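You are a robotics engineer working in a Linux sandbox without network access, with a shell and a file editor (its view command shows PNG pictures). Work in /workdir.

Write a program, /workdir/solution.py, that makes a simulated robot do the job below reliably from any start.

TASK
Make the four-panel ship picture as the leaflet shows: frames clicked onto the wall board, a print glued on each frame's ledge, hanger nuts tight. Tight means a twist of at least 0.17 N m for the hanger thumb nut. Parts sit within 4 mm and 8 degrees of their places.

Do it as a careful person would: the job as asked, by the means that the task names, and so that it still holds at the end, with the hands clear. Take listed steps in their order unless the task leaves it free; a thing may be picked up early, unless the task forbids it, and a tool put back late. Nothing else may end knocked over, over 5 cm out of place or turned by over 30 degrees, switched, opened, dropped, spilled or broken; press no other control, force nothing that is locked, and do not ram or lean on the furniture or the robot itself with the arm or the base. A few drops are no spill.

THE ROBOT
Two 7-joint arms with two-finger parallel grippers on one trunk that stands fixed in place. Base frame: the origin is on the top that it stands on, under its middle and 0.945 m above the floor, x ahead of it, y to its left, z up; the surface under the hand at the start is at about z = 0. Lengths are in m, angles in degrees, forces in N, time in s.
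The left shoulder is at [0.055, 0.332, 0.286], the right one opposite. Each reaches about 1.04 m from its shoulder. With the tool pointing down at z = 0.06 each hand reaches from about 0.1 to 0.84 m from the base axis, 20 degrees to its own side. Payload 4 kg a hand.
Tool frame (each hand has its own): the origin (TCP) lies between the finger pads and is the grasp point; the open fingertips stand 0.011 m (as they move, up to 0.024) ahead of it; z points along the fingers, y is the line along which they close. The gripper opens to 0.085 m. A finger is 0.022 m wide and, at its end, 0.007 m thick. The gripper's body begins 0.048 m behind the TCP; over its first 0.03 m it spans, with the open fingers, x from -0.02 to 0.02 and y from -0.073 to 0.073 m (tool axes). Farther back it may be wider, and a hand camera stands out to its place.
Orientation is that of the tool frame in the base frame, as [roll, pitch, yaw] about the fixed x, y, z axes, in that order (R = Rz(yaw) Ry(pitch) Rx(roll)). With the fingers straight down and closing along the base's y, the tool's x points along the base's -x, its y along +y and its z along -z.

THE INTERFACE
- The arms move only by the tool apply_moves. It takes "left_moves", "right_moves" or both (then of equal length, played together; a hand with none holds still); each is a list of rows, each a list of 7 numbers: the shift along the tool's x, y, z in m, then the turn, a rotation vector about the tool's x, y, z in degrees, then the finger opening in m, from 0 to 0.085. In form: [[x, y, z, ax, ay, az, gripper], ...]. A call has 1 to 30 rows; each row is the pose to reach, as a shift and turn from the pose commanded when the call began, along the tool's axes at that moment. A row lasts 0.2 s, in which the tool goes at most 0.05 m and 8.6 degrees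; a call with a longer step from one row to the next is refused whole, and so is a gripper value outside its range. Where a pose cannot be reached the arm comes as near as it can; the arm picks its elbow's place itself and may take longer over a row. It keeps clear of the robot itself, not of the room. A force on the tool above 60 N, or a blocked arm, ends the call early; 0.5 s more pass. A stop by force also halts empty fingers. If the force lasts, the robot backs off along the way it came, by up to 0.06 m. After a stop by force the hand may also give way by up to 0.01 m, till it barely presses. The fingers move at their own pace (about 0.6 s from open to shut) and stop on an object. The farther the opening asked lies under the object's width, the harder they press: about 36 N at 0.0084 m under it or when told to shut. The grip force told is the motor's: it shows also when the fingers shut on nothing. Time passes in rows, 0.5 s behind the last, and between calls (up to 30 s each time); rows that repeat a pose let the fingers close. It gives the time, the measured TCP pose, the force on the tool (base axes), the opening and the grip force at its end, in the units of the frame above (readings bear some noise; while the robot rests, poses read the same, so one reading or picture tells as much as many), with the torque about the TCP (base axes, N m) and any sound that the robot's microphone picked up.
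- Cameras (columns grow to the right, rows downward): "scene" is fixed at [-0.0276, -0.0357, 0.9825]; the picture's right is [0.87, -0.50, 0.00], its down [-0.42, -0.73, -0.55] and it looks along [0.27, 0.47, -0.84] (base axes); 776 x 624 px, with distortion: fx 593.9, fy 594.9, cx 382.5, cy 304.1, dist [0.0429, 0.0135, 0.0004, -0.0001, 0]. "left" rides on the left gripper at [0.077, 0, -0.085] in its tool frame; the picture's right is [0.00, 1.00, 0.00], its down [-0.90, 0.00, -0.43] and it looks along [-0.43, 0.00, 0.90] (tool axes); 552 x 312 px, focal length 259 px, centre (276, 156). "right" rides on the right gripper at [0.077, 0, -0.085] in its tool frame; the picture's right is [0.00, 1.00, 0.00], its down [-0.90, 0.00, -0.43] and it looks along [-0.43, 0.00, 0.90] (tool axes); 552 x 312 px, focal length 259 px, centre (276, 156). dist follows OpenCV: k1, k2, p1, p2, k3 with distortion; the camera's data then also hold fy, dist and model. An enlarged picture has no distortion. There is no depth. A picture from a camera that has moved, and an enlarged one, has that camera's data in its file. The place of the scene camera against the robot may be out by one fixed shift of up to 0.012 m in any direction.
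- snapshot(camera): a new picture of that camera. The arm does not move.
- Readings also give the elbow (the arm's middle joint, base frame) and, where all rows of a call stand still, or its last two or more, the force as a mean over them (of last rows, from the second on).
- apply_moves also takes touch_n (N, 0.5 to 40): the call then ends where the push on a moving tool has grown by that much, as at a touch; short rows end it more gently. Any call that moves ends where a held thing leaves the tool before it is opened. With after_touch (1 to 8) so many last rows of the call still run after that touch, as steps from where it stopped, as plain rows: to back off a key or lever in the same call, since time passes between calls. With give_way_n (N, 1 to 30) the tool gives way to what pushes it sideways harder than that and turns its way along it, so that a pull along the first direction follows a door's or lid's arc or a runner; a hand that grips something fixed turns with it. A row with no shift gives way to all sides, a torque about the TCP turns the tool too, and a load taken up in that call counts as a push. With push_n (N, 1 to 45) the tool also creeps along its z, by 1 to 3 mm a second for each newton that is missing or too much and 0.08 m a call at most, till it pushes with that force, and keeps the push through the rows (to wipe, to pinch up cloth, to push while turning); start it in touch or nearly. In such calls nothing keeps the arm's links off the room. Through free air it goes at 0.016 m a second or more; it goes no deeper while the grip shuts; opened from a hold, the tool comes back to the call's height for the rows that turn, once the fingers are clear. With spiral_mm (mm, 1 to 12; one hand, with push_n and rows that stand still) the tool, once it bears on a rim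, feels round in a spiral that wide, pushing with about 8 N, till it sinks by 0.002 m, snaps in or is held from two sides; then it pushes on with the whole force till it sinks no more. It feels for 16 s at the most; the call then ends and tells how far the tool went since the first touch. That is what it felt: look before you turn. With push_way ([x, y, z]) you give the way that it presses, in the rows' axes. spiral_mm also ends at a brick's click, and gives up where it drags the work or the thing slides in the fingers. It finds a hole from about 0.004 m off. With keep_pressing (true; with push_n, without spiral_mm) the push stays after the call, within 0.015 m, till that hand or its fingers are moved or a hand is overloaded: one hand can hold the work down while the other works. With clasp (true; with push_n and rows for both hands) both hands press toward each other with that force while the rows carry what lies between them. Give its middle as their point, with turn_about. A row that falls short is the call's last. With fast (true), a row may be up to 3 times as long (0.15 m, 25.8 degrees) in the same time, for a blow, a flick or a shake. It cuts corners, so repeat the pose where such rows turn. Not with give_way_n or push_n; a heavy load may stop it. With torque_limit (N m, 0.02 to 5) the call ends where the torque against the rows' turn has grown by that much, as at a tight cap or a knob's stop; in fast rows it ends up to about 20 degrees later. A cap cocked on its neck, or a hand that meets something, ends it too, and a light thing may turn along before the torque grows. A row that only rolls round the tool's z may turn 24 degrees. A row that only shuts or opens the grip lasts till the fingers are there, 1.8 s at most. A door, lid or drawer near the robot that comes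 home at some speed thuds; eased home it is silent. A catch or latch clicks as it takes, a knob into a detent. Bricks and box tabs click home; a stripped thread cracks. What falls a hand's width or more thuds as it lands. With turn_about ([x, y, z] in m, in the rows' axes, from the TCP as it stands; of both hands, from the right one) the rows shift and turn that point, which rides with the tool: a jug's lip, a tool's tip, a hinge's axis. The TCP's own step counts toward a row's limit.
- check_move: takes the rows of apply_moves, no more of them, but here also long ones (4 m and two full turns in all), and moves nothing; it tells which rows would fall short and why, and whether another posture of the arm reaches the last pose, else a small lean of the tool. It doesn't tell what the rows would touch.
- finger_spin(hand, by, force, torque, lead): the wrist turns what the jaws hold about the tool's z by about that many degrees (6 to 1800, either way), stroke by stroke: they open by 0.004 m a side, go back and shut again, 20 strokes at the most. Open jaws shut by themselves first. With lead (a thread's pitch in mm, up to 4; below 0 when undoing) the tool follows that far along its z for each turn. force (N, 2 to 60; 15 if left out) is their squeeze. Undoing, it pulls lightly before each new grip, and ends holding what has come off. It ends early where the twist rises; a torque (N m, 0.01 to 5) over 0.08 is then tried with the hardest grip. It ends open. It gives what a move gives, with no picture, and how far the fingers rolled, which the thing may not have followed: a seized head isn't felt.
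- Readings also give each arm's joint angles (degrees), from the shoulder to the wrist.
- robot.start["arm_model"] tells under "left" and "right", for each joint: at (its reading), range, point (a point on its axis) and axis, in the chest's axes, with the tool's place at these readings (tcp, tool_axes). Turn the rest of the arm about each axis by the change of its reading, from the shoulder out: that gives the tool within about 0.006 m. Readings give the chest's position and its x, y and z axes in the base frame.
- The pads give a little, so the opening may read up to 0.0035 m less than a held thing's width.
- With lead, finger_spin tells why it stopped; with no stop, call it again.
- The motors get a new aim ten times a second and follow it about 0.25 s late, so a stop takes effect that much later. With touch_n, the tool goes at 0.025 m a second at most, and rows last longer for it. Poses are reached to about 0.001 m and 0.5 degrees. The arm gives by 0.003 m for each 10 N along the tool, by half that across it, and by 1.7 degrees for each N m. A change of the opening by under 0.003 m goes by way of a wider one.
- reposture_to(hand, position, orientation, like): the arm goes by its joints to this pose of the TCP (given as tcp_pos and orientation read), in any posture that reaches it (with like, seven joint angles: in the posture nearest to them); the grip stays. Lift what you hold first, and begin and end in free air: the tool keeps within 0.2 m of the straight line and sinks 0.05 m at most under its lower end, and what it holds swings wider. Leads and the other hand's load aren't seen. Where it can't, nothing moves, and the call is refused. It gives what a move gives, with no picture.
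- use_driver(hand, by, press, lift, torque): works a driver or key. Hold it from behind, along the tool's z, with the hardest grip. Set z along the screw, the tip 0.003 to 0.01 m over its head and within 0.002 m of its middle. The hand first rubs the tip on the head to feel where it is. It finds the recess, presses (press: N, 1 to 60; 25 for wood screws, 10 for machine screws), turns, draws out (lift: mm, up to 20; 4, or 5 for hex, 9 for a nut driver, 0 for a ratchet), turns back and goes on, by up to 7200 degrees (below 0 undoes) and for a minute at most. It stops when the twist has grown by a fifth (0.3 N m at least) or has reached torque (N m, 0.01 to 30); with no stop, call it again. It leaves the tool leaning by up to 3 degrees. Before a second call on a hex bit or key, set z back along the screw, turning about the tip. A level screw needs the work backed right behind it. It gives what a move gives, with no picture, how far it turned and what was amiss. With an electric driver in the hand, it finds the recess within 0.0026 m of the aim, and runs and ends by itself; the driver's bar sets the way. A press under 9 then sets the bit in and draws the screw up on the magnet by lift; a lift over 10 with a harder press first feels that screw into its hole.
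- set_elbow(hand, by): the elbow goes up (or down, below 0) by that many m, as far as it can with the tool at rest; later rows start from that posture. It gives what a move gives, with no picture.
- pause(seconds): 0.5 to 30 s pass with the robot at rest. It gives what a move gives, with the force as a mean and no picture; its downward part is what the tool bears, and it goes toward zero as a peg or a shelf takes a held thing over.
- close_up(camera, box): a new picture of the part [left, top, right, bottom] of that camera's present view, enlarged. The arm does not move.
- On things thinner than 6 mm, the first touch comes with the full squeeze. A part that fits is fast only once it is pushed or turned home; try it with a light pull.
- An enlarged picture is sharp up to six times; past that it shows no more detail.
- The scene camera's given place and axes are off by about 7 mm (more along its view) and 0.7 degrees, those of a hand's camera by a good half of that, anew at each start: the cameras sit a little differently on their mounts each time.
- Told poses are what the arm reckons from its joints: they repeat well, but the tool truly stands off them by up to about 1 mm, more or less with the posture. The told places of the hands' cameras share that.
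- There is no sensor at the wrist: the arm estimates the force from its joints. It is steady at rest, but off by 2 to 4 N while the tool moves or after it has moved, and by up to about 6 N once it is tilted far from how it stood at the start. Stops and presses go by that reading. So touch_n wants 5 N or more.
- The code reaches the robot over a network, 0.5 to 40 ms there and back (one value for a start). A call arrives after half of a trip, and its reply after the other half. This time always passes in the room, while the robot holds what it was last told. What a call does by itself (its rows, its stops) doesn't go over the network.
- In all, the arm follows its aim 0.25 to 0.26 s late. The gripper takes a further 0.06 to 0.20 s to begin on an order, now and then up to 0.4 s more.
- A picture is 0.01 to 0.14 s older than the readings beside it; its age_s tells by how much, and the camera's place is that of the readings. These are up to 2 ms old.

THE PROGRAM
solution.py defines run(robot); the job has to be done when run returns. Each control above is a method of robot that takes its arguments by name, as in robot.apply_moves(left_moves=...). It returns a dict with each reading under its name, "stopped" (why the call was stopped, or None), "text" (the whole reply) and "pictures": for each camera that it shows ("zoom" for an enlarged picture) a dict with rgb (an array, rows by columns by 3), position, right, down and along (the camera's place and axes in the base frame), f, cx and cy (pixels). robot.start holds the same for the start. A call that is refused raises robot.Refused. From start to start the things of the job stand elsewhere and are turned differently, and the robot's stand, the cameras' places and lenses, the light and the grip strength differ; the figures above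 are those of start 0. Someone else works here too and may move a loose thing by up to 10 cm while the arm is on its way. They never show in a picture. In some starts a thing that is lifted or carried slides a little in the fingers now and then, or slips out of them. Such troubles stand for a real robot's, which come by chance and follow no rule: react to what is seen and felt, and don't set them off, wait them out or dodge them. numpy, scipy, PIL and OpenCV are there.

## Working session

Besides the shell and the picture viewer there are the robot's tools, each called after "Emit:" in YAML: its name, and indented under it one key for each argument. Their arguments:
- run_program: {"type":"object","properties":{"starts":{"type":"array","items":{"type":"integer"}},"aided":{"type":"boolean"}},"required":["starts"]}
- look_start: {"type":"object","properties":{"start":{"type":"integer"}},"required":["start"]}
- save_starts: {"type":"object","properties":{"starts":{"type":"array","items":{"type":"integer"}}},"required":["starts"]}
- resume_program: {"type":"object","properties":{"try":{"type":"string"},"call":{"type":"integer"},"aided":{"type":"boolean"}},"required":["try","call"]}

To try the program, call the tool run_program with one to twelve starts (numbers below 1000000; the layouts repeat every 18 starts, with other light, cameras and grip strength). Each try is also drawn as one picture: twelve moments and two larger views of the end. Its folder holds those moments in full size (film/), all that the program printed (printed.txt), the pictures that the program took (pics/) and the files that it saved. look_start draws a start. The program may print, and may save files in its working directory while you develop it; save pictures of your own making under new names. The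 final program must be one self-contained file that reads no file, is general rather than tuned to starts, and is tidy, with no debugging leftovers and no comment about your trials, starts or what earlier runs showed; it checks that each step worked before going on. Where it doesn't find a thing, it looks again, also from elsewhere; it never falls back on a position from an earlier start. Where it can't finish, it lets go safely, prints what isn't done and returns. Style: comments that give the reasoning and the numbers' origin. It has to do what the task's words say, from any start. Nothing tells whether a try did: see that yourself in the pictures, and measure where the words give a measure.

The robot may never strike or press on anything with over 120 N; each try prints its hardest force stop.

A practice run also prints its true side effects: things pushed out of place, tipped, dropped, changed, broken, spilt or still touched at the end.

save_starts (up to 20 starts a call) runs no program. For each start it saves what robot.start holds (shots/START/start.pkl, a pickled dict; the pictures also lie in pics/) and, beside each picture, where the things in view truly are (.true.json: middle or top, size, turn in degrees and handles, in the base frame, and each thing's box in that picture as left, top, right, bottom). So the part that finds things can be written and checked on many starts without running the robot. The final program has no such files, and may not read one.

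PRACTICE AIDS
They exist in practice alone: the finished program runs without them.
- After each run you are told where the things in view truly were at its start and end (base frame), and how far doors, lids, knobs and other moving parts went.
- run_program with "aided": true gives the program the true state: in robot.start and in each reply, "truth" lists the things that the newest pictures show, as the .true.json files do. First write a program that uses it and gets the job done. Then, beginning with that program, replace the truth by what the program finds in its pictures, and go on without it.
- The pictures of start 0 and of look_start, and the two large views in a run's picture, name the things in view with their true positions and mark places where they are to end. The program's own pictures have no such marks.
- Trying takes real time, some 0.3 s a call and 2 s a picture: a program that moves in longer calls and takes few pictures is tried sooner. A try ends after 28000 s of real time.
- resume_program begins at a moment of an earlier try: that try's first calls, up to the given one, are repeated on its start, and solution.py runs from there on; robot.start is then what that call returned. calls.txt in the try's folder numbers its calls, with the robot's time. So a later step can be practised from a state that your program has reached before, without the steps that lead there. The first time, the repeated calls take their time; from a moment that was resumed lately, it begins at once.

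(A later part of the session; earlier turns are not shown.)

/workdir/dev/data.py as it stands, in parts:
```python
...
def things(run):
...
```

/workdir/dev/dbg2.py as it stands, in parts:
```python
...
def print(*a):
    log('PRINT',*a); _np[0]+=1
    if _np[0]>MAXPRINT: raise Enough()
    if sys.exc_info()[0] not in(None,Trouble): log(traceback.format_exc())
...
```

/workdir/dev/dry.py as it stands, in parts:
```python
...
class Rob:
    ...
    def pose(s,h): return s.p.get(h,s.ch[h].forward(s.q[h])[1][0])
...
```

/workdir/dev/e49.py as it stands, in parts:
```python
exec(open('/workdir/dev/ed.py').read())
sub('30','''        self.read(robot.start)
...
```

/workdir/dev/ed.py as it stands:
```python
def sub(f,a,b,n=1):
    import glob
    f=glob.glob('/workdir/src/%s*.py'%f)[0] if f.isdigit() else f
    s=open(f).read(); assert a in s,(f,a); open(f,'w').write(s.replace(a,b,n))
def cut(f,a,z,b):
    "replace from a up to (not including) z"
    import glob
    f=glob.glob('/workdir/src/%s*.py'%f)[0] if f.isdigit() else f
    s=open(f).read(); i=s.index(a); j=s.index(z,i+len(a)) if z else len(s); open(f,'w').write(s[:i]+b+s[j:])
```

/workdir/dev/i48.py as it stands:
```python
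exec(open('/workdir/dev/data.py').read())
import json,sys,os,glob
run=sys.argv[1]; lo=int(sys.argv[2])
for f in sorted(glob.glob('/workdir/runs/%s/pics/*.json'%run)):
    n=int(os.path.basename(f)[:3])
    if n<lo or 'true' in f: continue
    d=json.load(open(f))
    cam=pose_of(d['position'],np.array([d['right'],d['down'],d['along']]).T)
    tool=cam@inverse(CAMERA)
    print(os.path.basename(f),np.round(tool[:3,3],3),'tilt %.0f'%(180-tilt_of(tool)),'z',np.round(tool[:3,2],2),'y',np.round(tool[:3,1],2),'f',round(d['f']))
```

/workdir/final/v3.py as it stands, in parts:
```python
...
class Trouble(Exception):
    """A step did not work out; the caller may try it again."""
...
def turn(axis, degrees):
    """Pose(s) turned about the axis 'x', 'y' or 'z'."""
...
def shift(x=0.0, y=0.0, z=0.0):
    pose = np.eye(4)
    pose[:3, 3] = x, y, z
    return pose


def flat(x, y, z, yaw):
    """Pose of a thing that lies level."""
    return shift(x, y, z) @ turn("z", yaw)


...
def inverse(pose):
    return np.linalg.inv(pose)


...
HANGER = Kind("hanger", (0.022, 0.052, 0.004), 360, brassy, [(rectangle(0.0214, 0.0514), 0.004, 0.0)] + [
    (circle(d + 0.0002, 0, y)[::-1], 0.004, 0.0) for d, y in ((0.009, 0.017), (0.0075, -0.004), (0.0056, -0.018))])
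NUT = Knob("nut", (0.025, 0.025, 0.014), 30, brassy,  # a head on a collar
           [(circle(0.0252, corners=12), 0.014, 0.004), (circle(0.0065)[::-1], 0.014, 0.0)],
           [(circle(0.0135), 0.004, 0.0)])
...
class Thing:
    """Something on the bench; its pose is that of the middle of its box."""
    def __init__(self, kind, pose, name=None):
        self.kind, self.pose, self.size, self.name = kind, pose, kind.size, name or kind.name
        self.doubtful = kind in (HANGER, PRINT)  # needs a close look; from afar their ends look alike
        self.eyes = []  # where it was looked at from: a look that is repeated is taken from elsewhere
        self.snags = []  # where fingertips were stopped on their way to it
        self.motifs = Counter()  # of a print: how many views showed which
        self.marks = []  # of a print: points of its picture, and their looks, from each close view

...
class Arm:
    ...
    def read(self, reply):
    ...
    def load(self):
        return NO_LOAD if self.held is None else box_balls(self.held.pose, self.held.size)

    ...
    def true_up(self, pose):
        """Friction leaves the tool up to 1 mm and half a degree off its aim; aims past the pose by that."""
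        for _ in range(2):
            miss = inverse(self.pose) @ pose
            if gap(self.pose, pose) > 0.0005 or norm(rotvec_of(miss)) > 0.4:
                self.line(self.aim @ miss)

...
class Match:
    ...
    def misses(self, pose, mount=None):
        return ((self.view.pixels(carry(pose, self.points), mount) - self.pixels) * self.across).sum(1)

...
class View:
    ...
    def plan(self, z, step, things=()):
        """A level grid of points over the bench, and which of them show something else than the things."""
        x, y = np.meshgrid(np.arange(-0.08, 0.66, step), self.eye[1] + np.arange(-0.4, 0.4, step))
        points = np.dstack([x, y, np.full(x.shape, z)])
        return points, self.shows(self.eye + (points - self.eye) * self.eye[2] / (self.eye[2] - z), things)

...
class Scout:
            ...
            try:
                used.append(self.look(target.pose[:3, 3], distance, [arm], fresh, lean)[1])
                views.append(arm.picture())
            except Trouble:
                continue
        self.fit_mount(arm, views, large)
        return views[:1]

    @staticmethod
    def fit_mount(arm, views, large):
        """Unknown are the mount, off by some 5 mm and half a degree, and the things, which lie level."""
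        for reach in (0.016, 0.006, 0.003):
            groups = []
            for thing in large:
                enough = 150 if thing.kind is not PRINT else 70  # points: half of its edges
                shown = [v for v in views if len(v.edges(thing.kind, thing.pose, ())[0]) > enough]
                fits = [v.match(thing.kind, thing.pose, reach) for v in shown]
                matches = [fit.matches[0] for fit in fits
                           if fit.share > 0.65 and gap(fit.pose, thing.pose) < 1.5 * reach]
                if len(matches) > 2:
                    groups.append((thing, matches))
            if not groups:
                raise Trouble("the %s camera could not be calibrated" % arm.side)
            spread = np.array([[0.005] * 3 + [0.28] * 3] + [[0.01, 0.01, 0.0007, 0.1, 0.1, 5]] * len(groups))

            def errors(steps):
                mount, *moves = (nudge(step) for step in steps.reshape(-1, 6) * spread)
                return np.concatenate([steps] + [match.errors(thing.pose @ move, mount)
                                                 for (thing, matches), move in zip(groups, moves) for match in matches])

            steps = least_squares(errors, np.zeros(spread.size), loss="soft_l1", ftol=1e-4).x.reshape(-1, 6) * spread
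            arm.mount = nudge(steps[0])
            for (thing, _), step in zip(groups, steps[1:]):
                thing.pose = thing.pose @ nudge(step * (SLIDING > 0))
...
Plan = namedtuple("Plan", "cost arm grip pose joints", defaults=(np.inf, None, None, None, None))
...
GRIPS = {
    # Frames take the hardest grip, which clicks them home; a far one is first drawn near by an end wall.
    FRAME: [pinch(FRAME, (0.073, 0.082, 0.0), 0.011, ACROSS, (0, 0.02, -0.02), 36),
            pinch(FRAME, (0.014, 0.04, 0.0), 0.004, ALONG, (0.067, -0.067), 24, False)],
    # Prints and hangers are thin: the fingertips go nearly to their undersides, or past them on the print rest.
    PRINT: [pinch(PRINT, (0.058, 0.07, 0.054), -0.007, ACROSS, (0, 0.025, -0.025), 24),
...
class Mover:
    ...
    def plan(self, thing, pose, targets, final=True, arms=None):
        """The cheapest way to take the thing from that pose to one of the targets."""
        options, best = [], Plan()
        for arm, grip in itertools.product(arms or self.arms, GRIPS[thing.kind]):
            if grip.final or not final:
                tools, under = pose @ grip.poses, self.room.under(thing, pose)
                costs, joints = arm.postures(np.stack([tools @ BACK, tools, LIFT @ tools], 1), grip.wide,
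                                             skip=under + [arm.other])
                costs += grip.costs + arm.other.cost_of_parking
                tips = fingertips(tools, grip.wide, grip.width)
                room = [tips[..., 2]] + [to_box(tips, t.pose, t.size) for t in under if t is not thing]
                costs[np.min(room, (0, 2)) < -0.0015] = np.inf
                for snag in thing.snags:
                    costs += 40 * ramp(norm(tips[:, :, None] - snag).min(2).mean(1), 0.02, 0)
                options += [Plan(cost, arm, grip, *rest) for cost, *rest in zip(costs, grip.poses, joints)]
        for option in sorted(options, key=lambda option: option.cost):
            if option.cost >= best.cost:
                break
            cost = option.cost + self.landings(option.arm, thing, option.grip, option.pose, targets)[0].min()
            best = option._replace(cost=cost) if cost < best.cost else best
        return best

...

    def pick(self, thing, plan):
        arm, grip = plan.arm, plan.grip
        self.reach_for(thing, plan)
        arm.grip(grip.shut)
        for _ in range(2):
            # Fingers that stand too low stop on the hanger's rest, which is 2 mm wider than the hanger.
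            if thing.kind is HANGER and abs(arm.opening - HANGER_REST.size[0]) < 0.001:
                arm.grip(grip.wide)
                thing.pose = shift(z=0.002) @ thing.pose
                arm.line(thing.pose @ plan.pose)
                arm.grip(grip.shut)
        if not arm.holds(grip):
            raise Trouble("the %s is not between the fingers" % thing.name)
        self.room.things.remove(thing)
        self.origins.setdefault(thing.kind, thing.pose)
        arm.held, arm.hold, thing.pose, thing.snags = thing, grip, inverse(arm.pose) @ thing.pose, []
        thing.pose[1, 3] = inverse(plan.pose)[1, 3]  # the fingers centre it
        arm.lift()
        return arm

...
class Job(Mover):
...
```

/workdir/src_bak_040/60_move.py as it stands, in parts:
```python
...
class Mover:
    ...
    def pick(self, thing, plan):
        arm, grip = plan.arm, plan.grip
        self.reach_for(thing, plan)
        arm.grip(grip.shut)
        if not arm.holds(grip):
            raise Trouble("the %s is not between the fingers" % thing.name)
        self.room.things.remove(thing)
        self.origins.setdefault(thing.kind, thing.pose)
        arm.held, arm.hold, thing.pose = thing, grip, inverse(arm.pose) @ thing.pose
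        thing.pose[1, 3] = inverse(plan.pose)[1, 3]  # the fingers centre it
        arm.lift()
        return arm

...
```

```bash
cd /workdir; export OMP_NUM_THREADS=1; python3 dev/i48.py 050_start246 860 2>/dev/null | cut -c1-100 | tail -22; echo; python3 dev/i48.py 050_start247 690 2>/dev/null | cut -c1-100 | head -42; echo; python3 dev/i48.py 050_start248 590 2>/dev/null | cut -c1-100 | head -50
```

```text
865_right.json [ 0.104 -0.25   0.397] tilt 15 z [-0.27  0.   -0.96] y [0. 1. 0.] f 259
870_zoom.json [-0.049 -0.312  0.109] tilt 45 z [ 0.62  0.36 -0.7 ] y [ 0.5  -0.86 -0.  ] f 1444
880_zoom.json [0.29  0.037 0.113] tilt 12 z [-0.07  0.19 -0.98] y [-0.93 -0.35  0.  ] f 1044
884_zoom.json [ 0.047 -0.234  0.107] tilt 12 z [ 0.04 -0.2  -0.98] y [ 0.98  0.18 -0.  ] f 1136
886_zoom.json [ 0.05  -0.243  0.057] tilt 12 z [ 0.04 -0.2  -0.98] y [ 0.98  0.18 -0.  ] f 917
895_zoom.json [ 0.257 -0.116  0.264] tilt 16 z [-0.23  0.13 -0.96] y [0.5  0.87 0.  ] f 324
897_zoom.json [ 0.117 -0.213  0.087] tilt 31 z [-0.44 -0.25 -0.86] y [-0.5   0.87  0.  ] f 1172
901_zoom.json [0.289 0.037 0.113] tilt 12 z [ 0.13  0.16 -0.98] y [-0.77  0.64  0.  ] f 791
905_zoom.json [ 0.048 -0.233  0.107] tilt 12 z [ 0.04 -0.2  -0.98] y [ 0.98  0.18 -0.  ] f 998
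907_zoom.json [ 0.051 -0.244  0.058] tilt 12 z [ 0.04 -0.2  -0.98] y [0.99 0.17 0.  ] f 808
916_zoom.json [ 0.256 -0.116  0.264] tilt 16 z [-0.23  0.13 -0.96] y [0.5  0.87 0.  ] f 322
921_zoom.json [-0.012 -0.213  0.088] tilt 30 z [ 0.44 -0.25 -0.86] y [-0.5  -0.87 -0.  ] f 1172
925_zoom.json [0.29  0.037 0.112] tilt 12 z [-0.16  0.13 -0.98] y [-0.63 -0.77  0.  ] f 756
929_zoom.json [ 0.049 -0.234  0.106] tilt 12 z [ 0.03 -0.2  -0.98] y [ 0.98  0.18 -0.  ] f 1001
931_zoom.json [ 0.051 -0.243  0.058] tilt 12 z [ 0.03 -0.2  -0.98] y [ 0.98  0.18 -0.  ] f 808
940_zoom.json [ 0.256 -0.115  0.264] tilt 16 z [-0.23  0.13 -0.96] y [0.5  0.87 0.  ] f 324
947_left.json [ 0.184 -0.175  0.37 ] tilt 30 z [-0.44 -0.25 -0.86] y [-0.5   0.87  0.  ] f 259
952_right.json [ 0.103 -0.251  0.397] tilt 15 z [-0.26  0.   -0.96] y [-0.  1.  0.] f 259
956_zoom.json [-0.05  -0.313  0.109] tilt 46 z [ 0.62  0.36 -0.7 ] y [ 0.5  -0.87 -0.  ] f 1470
967_zoom.json [0.29  0.039 0.113] tilt 12 z [-0.07  0.2  -0.98] y [-0.93 -0.36 -0.  ] f 1037
971_zoom.json [ 0.048 -0.234  0.106] tilt 12 z [ 0.03 -0.2  -0.98] y [ 0.98  0.18 -0.  ] f 1136
973_zoom.json [ 0.051 -0.244  0.058] tilt 12 z [ 0.03 -0.2  -0.98] y [ 0.98  0.18 -0.  ] f 909

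690_zoom.json [0.059 0.67  0.105] tilt 0 z [-0.  0. -1.] y [-0.24  0.97  0.  ] f 980
692_zoom.json [0.058 0.67  0.054] tilt 0 z [-0. -0. -1.] y [-0.24  0.97  0.  ] f 813
700_zoom.json [0.268 0.494 0.265] tilt 16 z [ 0.27 -0.   -0.96] y [-0. -1.  0.] f 475
703_zoom.json [0.07  0.676 0.112] tilt 14 z [-0.13 -0.22 -0.97] y [ 0.87 -0.5  -0.  ] f 867
707_zoom.json [0.404 0.375 0.098] tilt 0 z [-0. -0. -1.] y [ 0.  1. -0.] f 1078
712_zoom.json [0.059 0.666 0.105] tilt 0 z [-0.  0. -1.] y [-0.25  0.97  0.  ] f 986
714_zoom.json [0.059 0.664 0.054] tilt 1 z [-0.  0. -1.] y [-0.25  0.97  0.  ] f 809
723_zoom.json [0.319 0.443 0.264] tilt 16 z [-0.    0.27 -0.96] y [ 1. -0. -0.] f 330
725_zoom.json [0.12  0.667 0.1  ] tilt 15 z [-0.27 -0.   -0.96] y [ 0.  1. -0.] f 769
728_zoom.json [0.404 0.374 0.099] tilt 0 z [ 0.  0. -1.] y [0. 1. 0.] f 1078
733_zoom.json [0.06  0.661 0.104] tilt 0 z [ 0. -0. -1.] y [-0.25  0.97 -0.  ] f 974
735_zoom.json [0.061 0.66  0.054] tilt 0 z [-0. -0. -1.] y [-0.25  0.97 -0.  ] f 808
744_zoom.json [0.267 0.495 0.264] tilt 16 z [ 0.27 -0.01 -0.96] y [ 0.   -1.    0.01] f 473
746_zoom.json [0.074 0.663 0.112] tilt 15 z [-0.25 -0.   -0.97] y [ 0. -1.  0.] f 860
749_zoom.json [0.404 0.374 0.099] tilt 0 z [ 0. -0. -1.] y [-0.  1. -0.] f 1084
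754_zoom.json [0.062 0.66  0.104] tilt 0 z [-0. -0. -1.] y [-0.26  0.97 -0.  ] f 974
756_zoom.json [0.061 0.659 0.054] tilt 0 z [-0. -0. -1.] y [-0.26  0.97 -0.  ] f 808
764_zoom.json [0.267 0.495 0.265] tilt 16 z [ 0.27 -0.   -0.96] y [-0. -1.  0.] f 475
766_zoom.json [0.073 0.664 0.112] tilt 15 z [-0.12 -0.22 -0.97] y [ 0.87 -0.5   0.  ] f 851
769_zoom.json [0.405 0.375 0.1  ] tilt 12 z [-0.21 -0.   -0.98] y [ 0.  1. -0.] f 1093
775_zoom.json [0.08  0.663 0.104] tilt 12 z [-0.2  -0.06 -0.98] y [-0.27  0.96 -0.  ] f 935
777_zoom.json [0.069 0.659 0.056] tilt 12 z [-0.2  -0.06 -0.98] y [-0.27  0.96 -0.01] f 753
785_zoom.json [0.406 0.375 0.1  ] tilt 12 z [-0.21 -0.   -0.98] y [-0.01  1.   -0.  ] f 644
793_zoom.json [0.414 0.427 0.114] tilt 16 z [-0.   -0.27 -0.96] y [-1.  0.  0.] f 1444
796_zoom.json [0.415 0.381 0.128] tilt 14 z [ 0.01 -0.25 -0.97] y [ 1.   -0.    0.01] f 1431
798_zoom.json [0.293 0.45  0.264] tilt 16 z [ 0.14  0.23 -0.96] y [ 0.87 -0.5   0.  ] f 308
801_zoom.json [0.407 0.615 0.114] tilt 24 z [ 0.39 -0.11 -0.91] y [ 0.27  0.96 -0.  ] f 834
805_zoom.json [0.173 0.482 0.103] tilt 24 z [-0.31 -0.27 -0.91] y [ 0.65 -0.76  0.  ] f 1284
807_zoom.json [0.152 0.47  0.057] tilt 24 z [-0.23 -0.33 -0.91] y [ 0.82 -0.57 -0.  ] f 1084
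814_zoom.json [0.407 0.616 0.114] tilt 24 z [ 0.39 -0.11 -0.91] y [ 0.27  0.96 -0.  ] f 963
821_zoom.json [0.41  0.563 0.129] tilt 15 z [-0.    0.26 -0.97] y [ 1.  0. -0.] f 1313
823_zoom.json [0.318 0.443 0.264] tilt 16 z [ 0.    0.27 -0.96] y [ 1. -0.  0.] f 329
825_zoom.json [0.409 0.564 0.129] tilt 15 z [-0.    0.27 -0.96] y [ 1.  0. -0.] f 1325
931_zoom.json [0.273 0.469 0.265] tilt 16 z [ 0.24  0.13 -0.96] y [ 0.5  -0.87  0.  ] f 330
934_zoom.json [0.408 0.378 0.114] tilt 24 z [ 0.1  -0.4  -0.91] y [ 0.97  0.25 -0.  ] f 1108
939_zoom.json [0.439 0.213 0.103] tilt 24 z [-0.17  0.37 -0.91] y [-0.91 -0.41 -0.  ] f 1284
941_zoom.json [0.43  0.232 0.057] tilt 24 z [-0.21  0.35 -0.91] y [-0.85 -0.52 -0.  ] f 1084
948_zoom.json [0.407 0.377 0.113] tilt 24 z [ 0.1  -0.39 -0.91] y [ 0.97  0.25 -0.  ] f 960
955_zoom.json [0.408 0.425 0.129] tilt 15 z [-0.   -0.27 -0.96] y [-1. -0.  0.] f 1325
957_zoom.json [0.293 0.54  0.265] tilt 16 z [ 0.13 -0.23 -0.96] y [-0.87 -0.5   0.  ] f 307
959_zoom.json [0.41  0.427 0.129] tilt 16 z [-0.   -0.27 -0.96] y [-1.  0.  0.] f 1337

590_zoom.json [0.418 0.315 0.1  ] tilt 12 z [-0.21  0.   -0.98] y [0. 1. 0.] f 608
598_zoom.json [0.366 0.221 0.265] tilt 15 z [-0.23 -0.13 -0.96] y [-0.5   0.87  0.  ] f 330
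600_zoom.json [0.42  0.371 0.099] tilt 16 z [-0.   -0.27 -0.96] y [-1. -0.  0.] f 1419
603_zoom.json [0.425 0.317 0.113] tilt 14 z [-0.   -0.25 -0.97] y [ 1. -0.  0.] f 1417
605_left.json [0.368 0.319 0.398] tilt 15 z [ 0.27  0.   -0.96] y [-0. -1. -0.] f 259
606_left.json [0.368 0.32  0.397] tilt 15 z [ 0.27  0.   -0.96] y [-0. -1. -0.] f 259
608_left.json [0.36  0.357 0.398] tilt 16 z [-0.   -0.27 -0.96] y [-1. -0.  0.] f 259
612_left.json [0.36  0.474 0.398] tilt 16 z [-0.    0.27 -0.96] y [ 1. -0. -0.] f 259
614_left.json [0.359 0.137 0.398] tilt 15 z [-0.   -0.27 -0.96] y [-1.  0.  0.] f 259
616_left.json [0.169 0.357 0.398] tilt 16 z [ 0.   -0.27 -0.96] y [-1.  0. -0.] f 259
618_zoom.json [0.419 0.313 0.112] tilt 15 z [-0.13  0.22 -0.97] y [-0.86 -0.5  -0.  ] f 960
621_zoom.json [0.419 0.278 0.099] tilt 16 z [ 0.    0.27 -0.96] y [1. 0. 0.] f 1431
623_left.json [0.171 0.474 0.398] tilt 15 z [ 0.    0.27 -0.96] y [ 1. -0.  0.] f 259
625_left.json [0.17  0.137 0.397] tilt 15 z [ 0.   -0.26 -0.97] y [-1. -0. -0.] f 259
629_left.json [0.36  0.694 0.397] tilt 15 z [-0.    0.27 -0.96] y [1. 0. 0.] f 259
633_left.json [ 0.359 -0.084  0.398] tilt 15 z [ 0.   -0.26 -0.96] y [-1. -0. -0.] f 259
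636_left.json [0.17  0.694 0.397] tilt 16 z [ 0.01  0.27 -0.96] y [1.   0.   0.01] f 259
640_left.json [ 0.169 -0.083  0.397] tilt 16 z [-0.   -0.27 -0.96] y [-1.  0.  0.] f 259
642_left.json [ 0.36  -0.202  0.37 ] tilt 30 z [-0.   -0.51 -0.86] y [-1. -0.  0.] f 259
644_left.json [ 0.169 -0.202  0.371] tilt 30 z [ 0.   -0.5  -0.86] y [-1. -0. -0.] f 259
651_zoom.json [0.157 0.474 0.091] tilt 36 z [-0.06 -0.58 -0.81] y [-0.99  0.11  0.  ] f 923
653_zoom.json [0.156 0.446 0.051] tilt 36 z [-0.06 -0.59 -0.81] y [-0.99  0.11  0.  ] f 703
666_zoom.json [0.421 0.315 0.101] tilt 12 z [-0.21  0.   -0.98] y [0.01 1.   0.  ] f 1064
670_zoom.json [0.4   0.453 0.104] tilt 12 z [-0.   -0.21 -0.98] y [-1.  0.  0.] f 899
672_zoom.json [0.4   0.443 0.055] tilt 12 z [-0.   -0.21 -0.98] y [-1.  0.  0.] f 716
678_zoom.json [0.421 0.315 0.101] tilt 12 z [-0.21  0.   -0.98] y [ 0.01  1.   -0.  ] f 609
685_zoom.json [0.421 0.316 0.098] tilt 12 z [-0.21  0.   -0.98] y [0. 1. 0.] f 608
690_zoom.json [0.422 0.317 0.102] tilt 12 z [-0.21  0.   -0.98] y [0.01 1.   0.  ] f 627
695_zoom.json [0.422 0.314 0.102] tilt 12 z [-0.21  0.   -0.98] y [0. 1. 0.] f 627
702_zoom.json [0.423 0.315 0.101] tilt 12 z [-0.21  0.01 -0.98] y [0.01 1.   0.01] f 630
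709_zoom.json [0.421 0.316 0.101] tilt 12 z [-0.21  0.01 -0.98] y [0.01 1.   0.  ] f 630
727_zoom.json [0.368 0.222 0.265] tilt 15 z [-0.23 -0.13 -0.96] y [-0.5   0.86  0.  ] f 329
730_zoom.json [0.46  0.547 0.099] tilt 15 z [-0.   -0.27 -0.96] y [-1. -0.  0.] f 722
734_zoom.json [0.421 0.314 0.1  ] tilt 12 z [-0.21  0.01 -0.98] y [0.01 1.   0.  ] f 1064
739_zoom.json [0.469 0.511 0.104] tilt 12 z [-0.1  -0.18 -0.98] y [-0.87  0.5   0.  ] f 899
741_zoom.json [0.464 0.502 0.056] tilt 12 z [-0.11 -0.18 -0.98] y [-0.86  0.5   0.  ] f 722
747_zoom.json [0.421 0.315 0.101] tilt 12 z [-0.21  0.   -0.98] y [0.01 1.   0.  ] f 609
752_zoom.json [0.422 0.316 0.099] tilt 12 z [-0.2   0.01 -0.98] y [0.02 1.   0.  ] f 612
759_zoom.json [0.422 0.317 0.098] tilt 12 z [-0.21  0.01 -0.98] y [0.01 1.   0.01] f 612
771_zoom.json [0.368 0.222 0.265] tilt 15 z [-0.23 -0.13 -0.96] y [-0.5   0.87  0.  ] f 329
773_zoom.json [0.422 0.363 0.099] tilt 16 z [ 0.   -0.27 -0.96] y [-1. -0.  0.] f 1394
775_zoom.json [0.417 0.317 0.147] tilt 15 z [ 0.22  0.13 -0.97] y [-0.5   0.87 -0.  ] f 852
777_left.json [0.37  0.311 0.398] tilt 16 z [ 0.27 -0.   -0.96] y [ 0. -1.  0.] f 259
779_zoom.json [0.421 0.326 0.112] tilt 14 z [-0.12  0.22 -0.97] y [-0.87 -0.5  -0.  ] f 825
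782_zoom.json [0.421 0.28  0.113] tilt 16 z [-0.    0.27 -0.96] y [ 1. -0. -0.] f 1118
785_zoom.json [0.41  0.315 0.099] tilt 0 z [ 0. -0. -1.] y [ 0.01  1.   -0.  ] f 1064
789_zoom.json [0.412 0.333 0.119] tilt 0 z [ 0.    0.01 -1.  ] y [0.18 0.98 0.01] f 963
791_zoom.json [0.411 0.334 0.068] tilt 0 z [-0.    0.01 -1.  ] y [0.18 0.98 0.01] f 793
798_zoom.json [0.349 0.152 0.264] tilt 16 z [-0.14  0.23 -0.96] y [ 0.87  0.5  -0.  ] f 306
800_zoom.json [0.423 0.335 0.126] tilt 15 z [-0.13 -0.22 -0.97] y [ 0.87 -0.5  -0.  ] f 1068
```

```bash
cd /workdir && export OMP_NUM_THREADS=1; python3 - <<'E'
import cv2,glob,numpy as np
L=[('246',n) for n in(884,886,897,907)]+[('247',n) for n in(692,735,777,785)]+[('248',n) for n in(590,600,678,702,791,800)]
ims=[]
for r,n in L:
    f=glob.glob('/workdir/runs/050_start%s/pics/%03d_*.png'%(r,n))[0]; i=cv2.resize(cv2.imread(f),(460,260)); cv2.putText(i,'%s/%d'%(r,n),(5,20),0,.7,(0,255,0),2); ims.append(i)
while len(ims)%4: ims.append(ims[0]*0)
cv2.imwrite('/workdir/v/m.png',np.vstack([np.hstack(ims[i:i+4]) for i in range(0,len(ims),4)]))
E
python3 dev/i48.py 050_start248 540 2>/dev/null | cut -c1-100 | head -10; python3 dev/i48.py 050_start247 600 2>/dev/null | cut -c1-100 | head -20;  for s in 228 246 247 248; do python3 - <<E
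import json
for h in('left','right'):
    d=json.load(open('/workdir/runs/050_start$s/pics/000_%s.json'%h)); print($s,h,d['position'],d['along'])
E
done
```

```text
560_zoom.json [0.295 0.152 0.265] tilt 16 z [ 0.13  0.23 -0.96] y [ 0.87 -0.5  -0.  ] f 302
562_zoom.json [0.196 0.388 0.099] tilt 15 z [-0.23  0.13 -0.96] y [ 0.5   0.86 -0.  ] f 842
564_zoom.json [0.317 0.391 0.099] tilt 16 z [ 0.    0.27 -0.96] y [1. 0. 0.] f 1348
567_zoom.json [0.364 0.36  0.071] tilt 46 z [-0.36  0.62 -0.7 ] y [0.87 0.5  0.  ] f 923
574_zoom.json [0.419 0.315 0.1  ] tilt 12 z [-0.21  0.   -0.98] y [0.01 1.   0.  ] f 1064
579_zoom.json [0.336 0.44  0.115] tilt 12 z [-0.21 -0.   -0.98] y [ 0.  1. -0.] f 906
581_zoom.json [0.327 0.441 0.065] tilt 12 z [-0.21  0.   -0.98] y [ 0.01  1.   -0.  ] f 715
590_zoom.json [0.418 0.315 0.1  ] tilt 12 z [-0.21  0.   -0.98] y [0. 1. 0.] f 608
598_zoom.json [0.366 0.221 0.265] tilt 15 z [-0.23 -0.13 -0.96] y [-0.5   0.87  0.  ] f 330
600_zoom.json [0.42  0.371 0.099] tilt 16 z [-0.   -0.27 -0.96] y [-1. -0.  0.] f 1419
600_zoom.json [0.405 0.375 0.099] tilt 0 z [ 0.  0. -1.] y [-0.  1.  0.] f 1084
606_zoom.json [0.059 0.676 0.105] tilt 0 z [-0. -0. -1.] y [-0.19  0.98  0.  ] f 974
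608_zoom.json [0.057 0.675 0.054] tilt 0 z [-0. -0. -1.] y [-0.19  0.98 -0.  ] f 808
616_zoom.json [0.268 0.495 0.265] tilt 16 z [ 0.27 -0.   -0.96] y [ 0. -1.  0.] f 474
618_zoom.json [0.071 0.678 0.112] tilt 14 z [-0.25  0.   -0.97] y [ 0. -1. -0.] f 870
621_zoom.json [0.404 0.375 0.099] tilt 0 z [-0. -0. -1.] y [ 0.  1. -0.] f 1078
626_zoom.json [0.058 0.676 0.104] tilt 0 z [ 0.  0. -1.] y [-0.2   0.98 -0.  ] f 974
628_zoom.json [0.057 0.674 0.054] tilt 0 z [ 0. -0. -1.] y [-0.2   0.98 -0.  ] f 809
637_zoom.json [0.267 0.495 0.265] tilt 16 z [ 0.27 -0.   -0.96] y [ 0. -1.  0.] f 473
639_zoom.json [0.07  0.68  0.112] tilt 14 z [-0.12 -0.22 -0.97] y [ 0.87 -0.5   0.  ] f 872
643_zoom.json [0.405 0.375 0.099] tilt 0 z [ 0. -0. -1.] y [ 0.  1. -0.] f 1078
648_zoom.json [0.058 0.675 0.105] tilt 0 z [-0. -0. -1.] y [-0.2   0.98 -0.  ] f 980
650_zoom.json [0.057 0.673 0.055] tilt 0 z [-0. -0. -1.] y [-0.2   0.98 -0.  ] f 809
659_zoom.json [0.32  0.443 0.265] tilt 15 z [ 0.    0.27 -0.96] y [ 1. -0.  0.] f 330
661_zoom.json [0.119 0.676 0.099] tilt 16 z [-0.27 -0.   -0.96] y [ 0.  1. -0.] f 778
664_zoom.json [0.401 0.375 0.098] tilt 0 z [-0.  0. -1.] y [0. 1. 0.] f 1084
670_zoom.json [0.058 0.673 0.105] tilt 0 z [ 0.  0. -1.] y [-0.22  0.98  0.  ] f 974
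672_zoom.json [0.057 0.672 0.055] tilt 1 z [ 0. -0. -1.] y [-0.22  0.98 -0.  ] f 813
680_zoom.json [0.266 0.495 0.265] tilt 16 z [ 0.27 -0.   -0.96] y [ 0. -1.  0.] f 476
682_zoom.json [0.07  0.674 0.112] tilt 14 z [-0.25 -0.   -0.97] y [ 0. -1.  0.] f 870
228 left [0.4663, 0.0134, 0.4322] [0.4293, -0.0009, -0.9031]
228 right [0.3847, -0.593, 0.3388] [0.4308, -0.003, -0.9025]
246 left [0.298, -0.0329, 0.3542] [0.4297, 0.0016, -0.9029]
246 right [0.3266, -0.3645, 0.3962] [0.4301, -0.0009, -0.9028]
247 left [0.3202, 0.4405, 0.401] [0.4261, 0.0003, -0.9047]
247 right [0.2927, 0.0735, 0.4138] [0.4294, 0.0003, -0.9032]
248 left [0.3659, 0.6086, 0.3524] [0.4309, 0.0014, -0.9025]
248 right [0.2917, 0.0705, 0.432] [0.4302, 0.0004, -0.9028]
```

View /workdir/v/m.png

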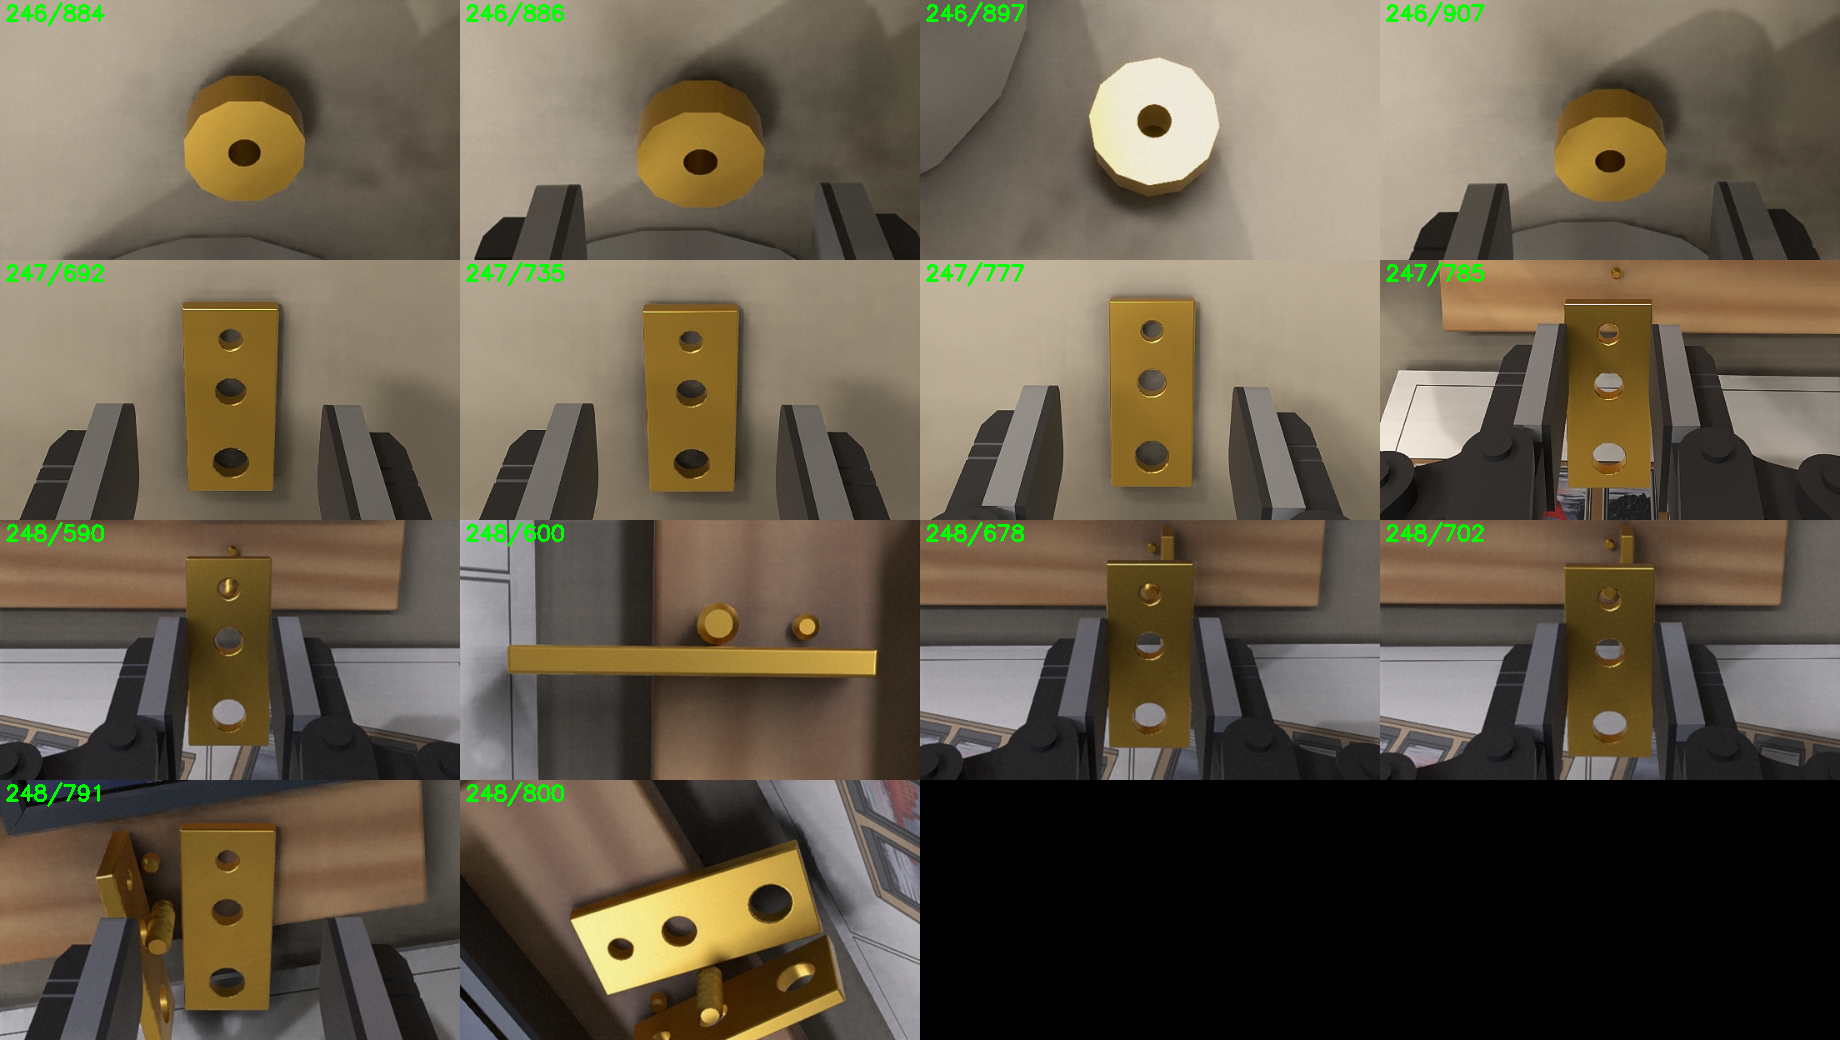

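```bash
cd /workdir && cat > dev/e51.py <<'E'
exec(open('/workdir/dev/ed.py').read())
sub('15','''        self.motifs = Counter()''','''        self.misses = []  # which way the fingers pointed when they failed to get it
        self.motifs = Counter()''')
sub('60','''                options += [Plan(''','''                for miss in thing.misses:
                    costs += 30 * (tools[:, :3, 2] @ miss > np.cos(np.radians(10)))
                options += [Plan(''')
cut('60','''        for _ in range(2):
            # Fingers that stand too low''','''        self.room.things.remove(thing)
        self.origins''','''        if thing.kind is HANGER:
            self.regrip(thing, plan)
        if not arm.holds(grip):
            thing.misses.append(arm.pose[:3, 2])
            raise Trouble("the %s is not between the fingers" % thing.name)
''')
sub('60','''        arm.held, arm.hold, thing.pose, thing.snags = thing, grip, inverse(arm.pose) @ thing.pose, []
''','''        arm.held, arm.hold, thing.pose = thing, grip, inverse(arm.pose) @ thing.pose
        thing.snags, thing.misses = [], []
''')
sub('60','''    def pick(self, thing, plan):
''','''    @staticmethod
    def regrip(hanger, plan):
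        """Corrects the fingers' height by their opening: the hanger is only 4 mm thick.

        Too low, they stop on the bench or on its rest, which is 2 mm wider than it; too high, they shut over it.
        """
        arm, grip = plan.arm, plan.grip
        for tried in range(2):
            too_low = arm.opening > grip.width + 0.001
            if not too_low and (tried or arm.holds(grip)):
                break
            arm.grip(grip.wide)
            hanger.pose = shift(z=0.0015 if too_low else -0.0015) @ hanger.pose
            arm.line(hanger.pose @ plan.pose)
            arm.grip(grip.shut)

    def pick(self, thing, plan):
''')
E
python3 dev/e51.py && cat src/[0-9]*.py > final/v4.py && diff final/v3.py final/v4.py; awk 'length>120' final/v4.py; OMP_NUM_THREADS=1 timeout 60 python3 - <<'E'
exec(open('/workdir/final/v4.py').read())
import pickle
class R: pass
r=R(); r.start=pickle.load(open('/workdir/shots/12/start.pkl','rb')); j=Job(r)
j.room.leaflet=flat(0.46,-0.113,0,3)
n=Thing(NUT,flat(0.052,-0.252,0.007,25)); j.room.things=[n]; T=flat(0.29,0.035,0.031,5)@turn('z',range(0,360,30))
for i in range(5):
    p=j.plan(n,n.pose,T); z=(n.pose@p.pose)[:3,2]; print(p.arm.side,round(p.cost),np.round(z,2)); n.misses.append(z)
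class A:
    def __init__(s,seq): s.seq=seq; s.opening=seq.pop(0); s.log=[]
    holds=Arm.holds
    def grip(s,o): s.opening=s.seq.pop(0) if o==0 else o
    def line(s,p): s.log.append(round(p[2,3]*1e3,1))
for seq in([.022],[.024,.024,.022],[.03,.022],[0,.022],[0,0],[0,.03,0],[.024,0]):
    a=A(list(seq)); h=Thing(HANGER,flat(.3,0,.002,0)); g=GRIPS[HANGER][0]; Job.regrip(h,Plan(0,a,g,g.poses[g.costs.argmin()],None)); print(seq,a.log,a.opening)
E
cp final/v4.py solution.py
```

```text
263a264
>         self.misses = []  # which way the fingers pointed when they failed to get it
1473a1475,1476
>                 for miss in thing.misses:
>                     costs += 30 * (tools[:, :3, 2] @ miss > np.cos(np.radians(10)))
1536a1540,1555
>     @staticmethod
>     def regrip(hanger, plan):
>         """Corrects the fingers' height by their opening: the hanger is only 4 mm thick.
> 
>         Too low, they stop on the bench or on its rest, which is 2 mm wider than it; too high, they shut over it.
>         """
>         arm, grip = plan.arm, plan.grip
>         for tried in range(2):
>             too_low = arm.opening > grip.width + 0.001
>             if not too_low and (tried or arm.holds(grip)):
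>                 break
>             arm.grip(grip.wide)
>             hanger.pose = shift(z=0.0015 if too_low else -0.0015) @ hanger.pose
>             arm.line(hanger.pose @ plan.pose)
>             arm.grip(grip.shut)
> 
1541,1547c1560,1561
<         for _ in range(2):
<             # Fingers that stand too low stop on the hanger's rest, which is 2 mm wider than the hanger.
<             if thing.kind is HANGER and abs(arm.opening - HANGER_REST.size[0]) < 0.001:
<                 arm.grip(grip.wide)
<                 thing.pose = shift(z=0.002) @ thing.pose
<                 arm.line(thing.pose @ plan.pose)
<                 arm.grip(grip.shut)
---
>         if thing.kind is HANGER:
>             self.regrip(thing, plan)
1548a1563
>             thing.misses.append(arm.pose[:3, 2])
1552c1567,1568
<         arm.held, arm.hold, thing.pose, thing.snags = thing, grip, inverse(arm.pose) @ thing.pose, []
---
>         arm.held, arm.hold, thing.pose = thing, grip, inverse(arm.pose) @ thing.pose
>         thing.snags, thing.misses = [], []
left 31 [ 0.04 -0.2  -0.98]
left 39 [ 0.07 -0.4  -0.91]
left 43 [-0.14 -0.38 -0.91]
left 61 [ 0.04 -0.2  -0.98]
left 69 [ 0.07 -0.4  -0.91]
[0.022] [] 0.022
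[0.024, 0.024, 0.022] [np.float64(26.0), np.float64(27.5)] 0.022
[0.03, 0.022] [np.float64(26.0)] 0.022
[0, 0.022] [np.float64(23.0)] 0.022
[0, 0] [np.float64(23.0)] 0
[0, 0.03, 0] [np.float64(23.0), np.float64(24.5)] 0
[0.024, 0] [np.float64(26.0)] 0
```

```bash
cd /workdir && cmp solution.py final/v4.py && python3 -m py_compile solution.py && echo ok
```

```text
ok
```

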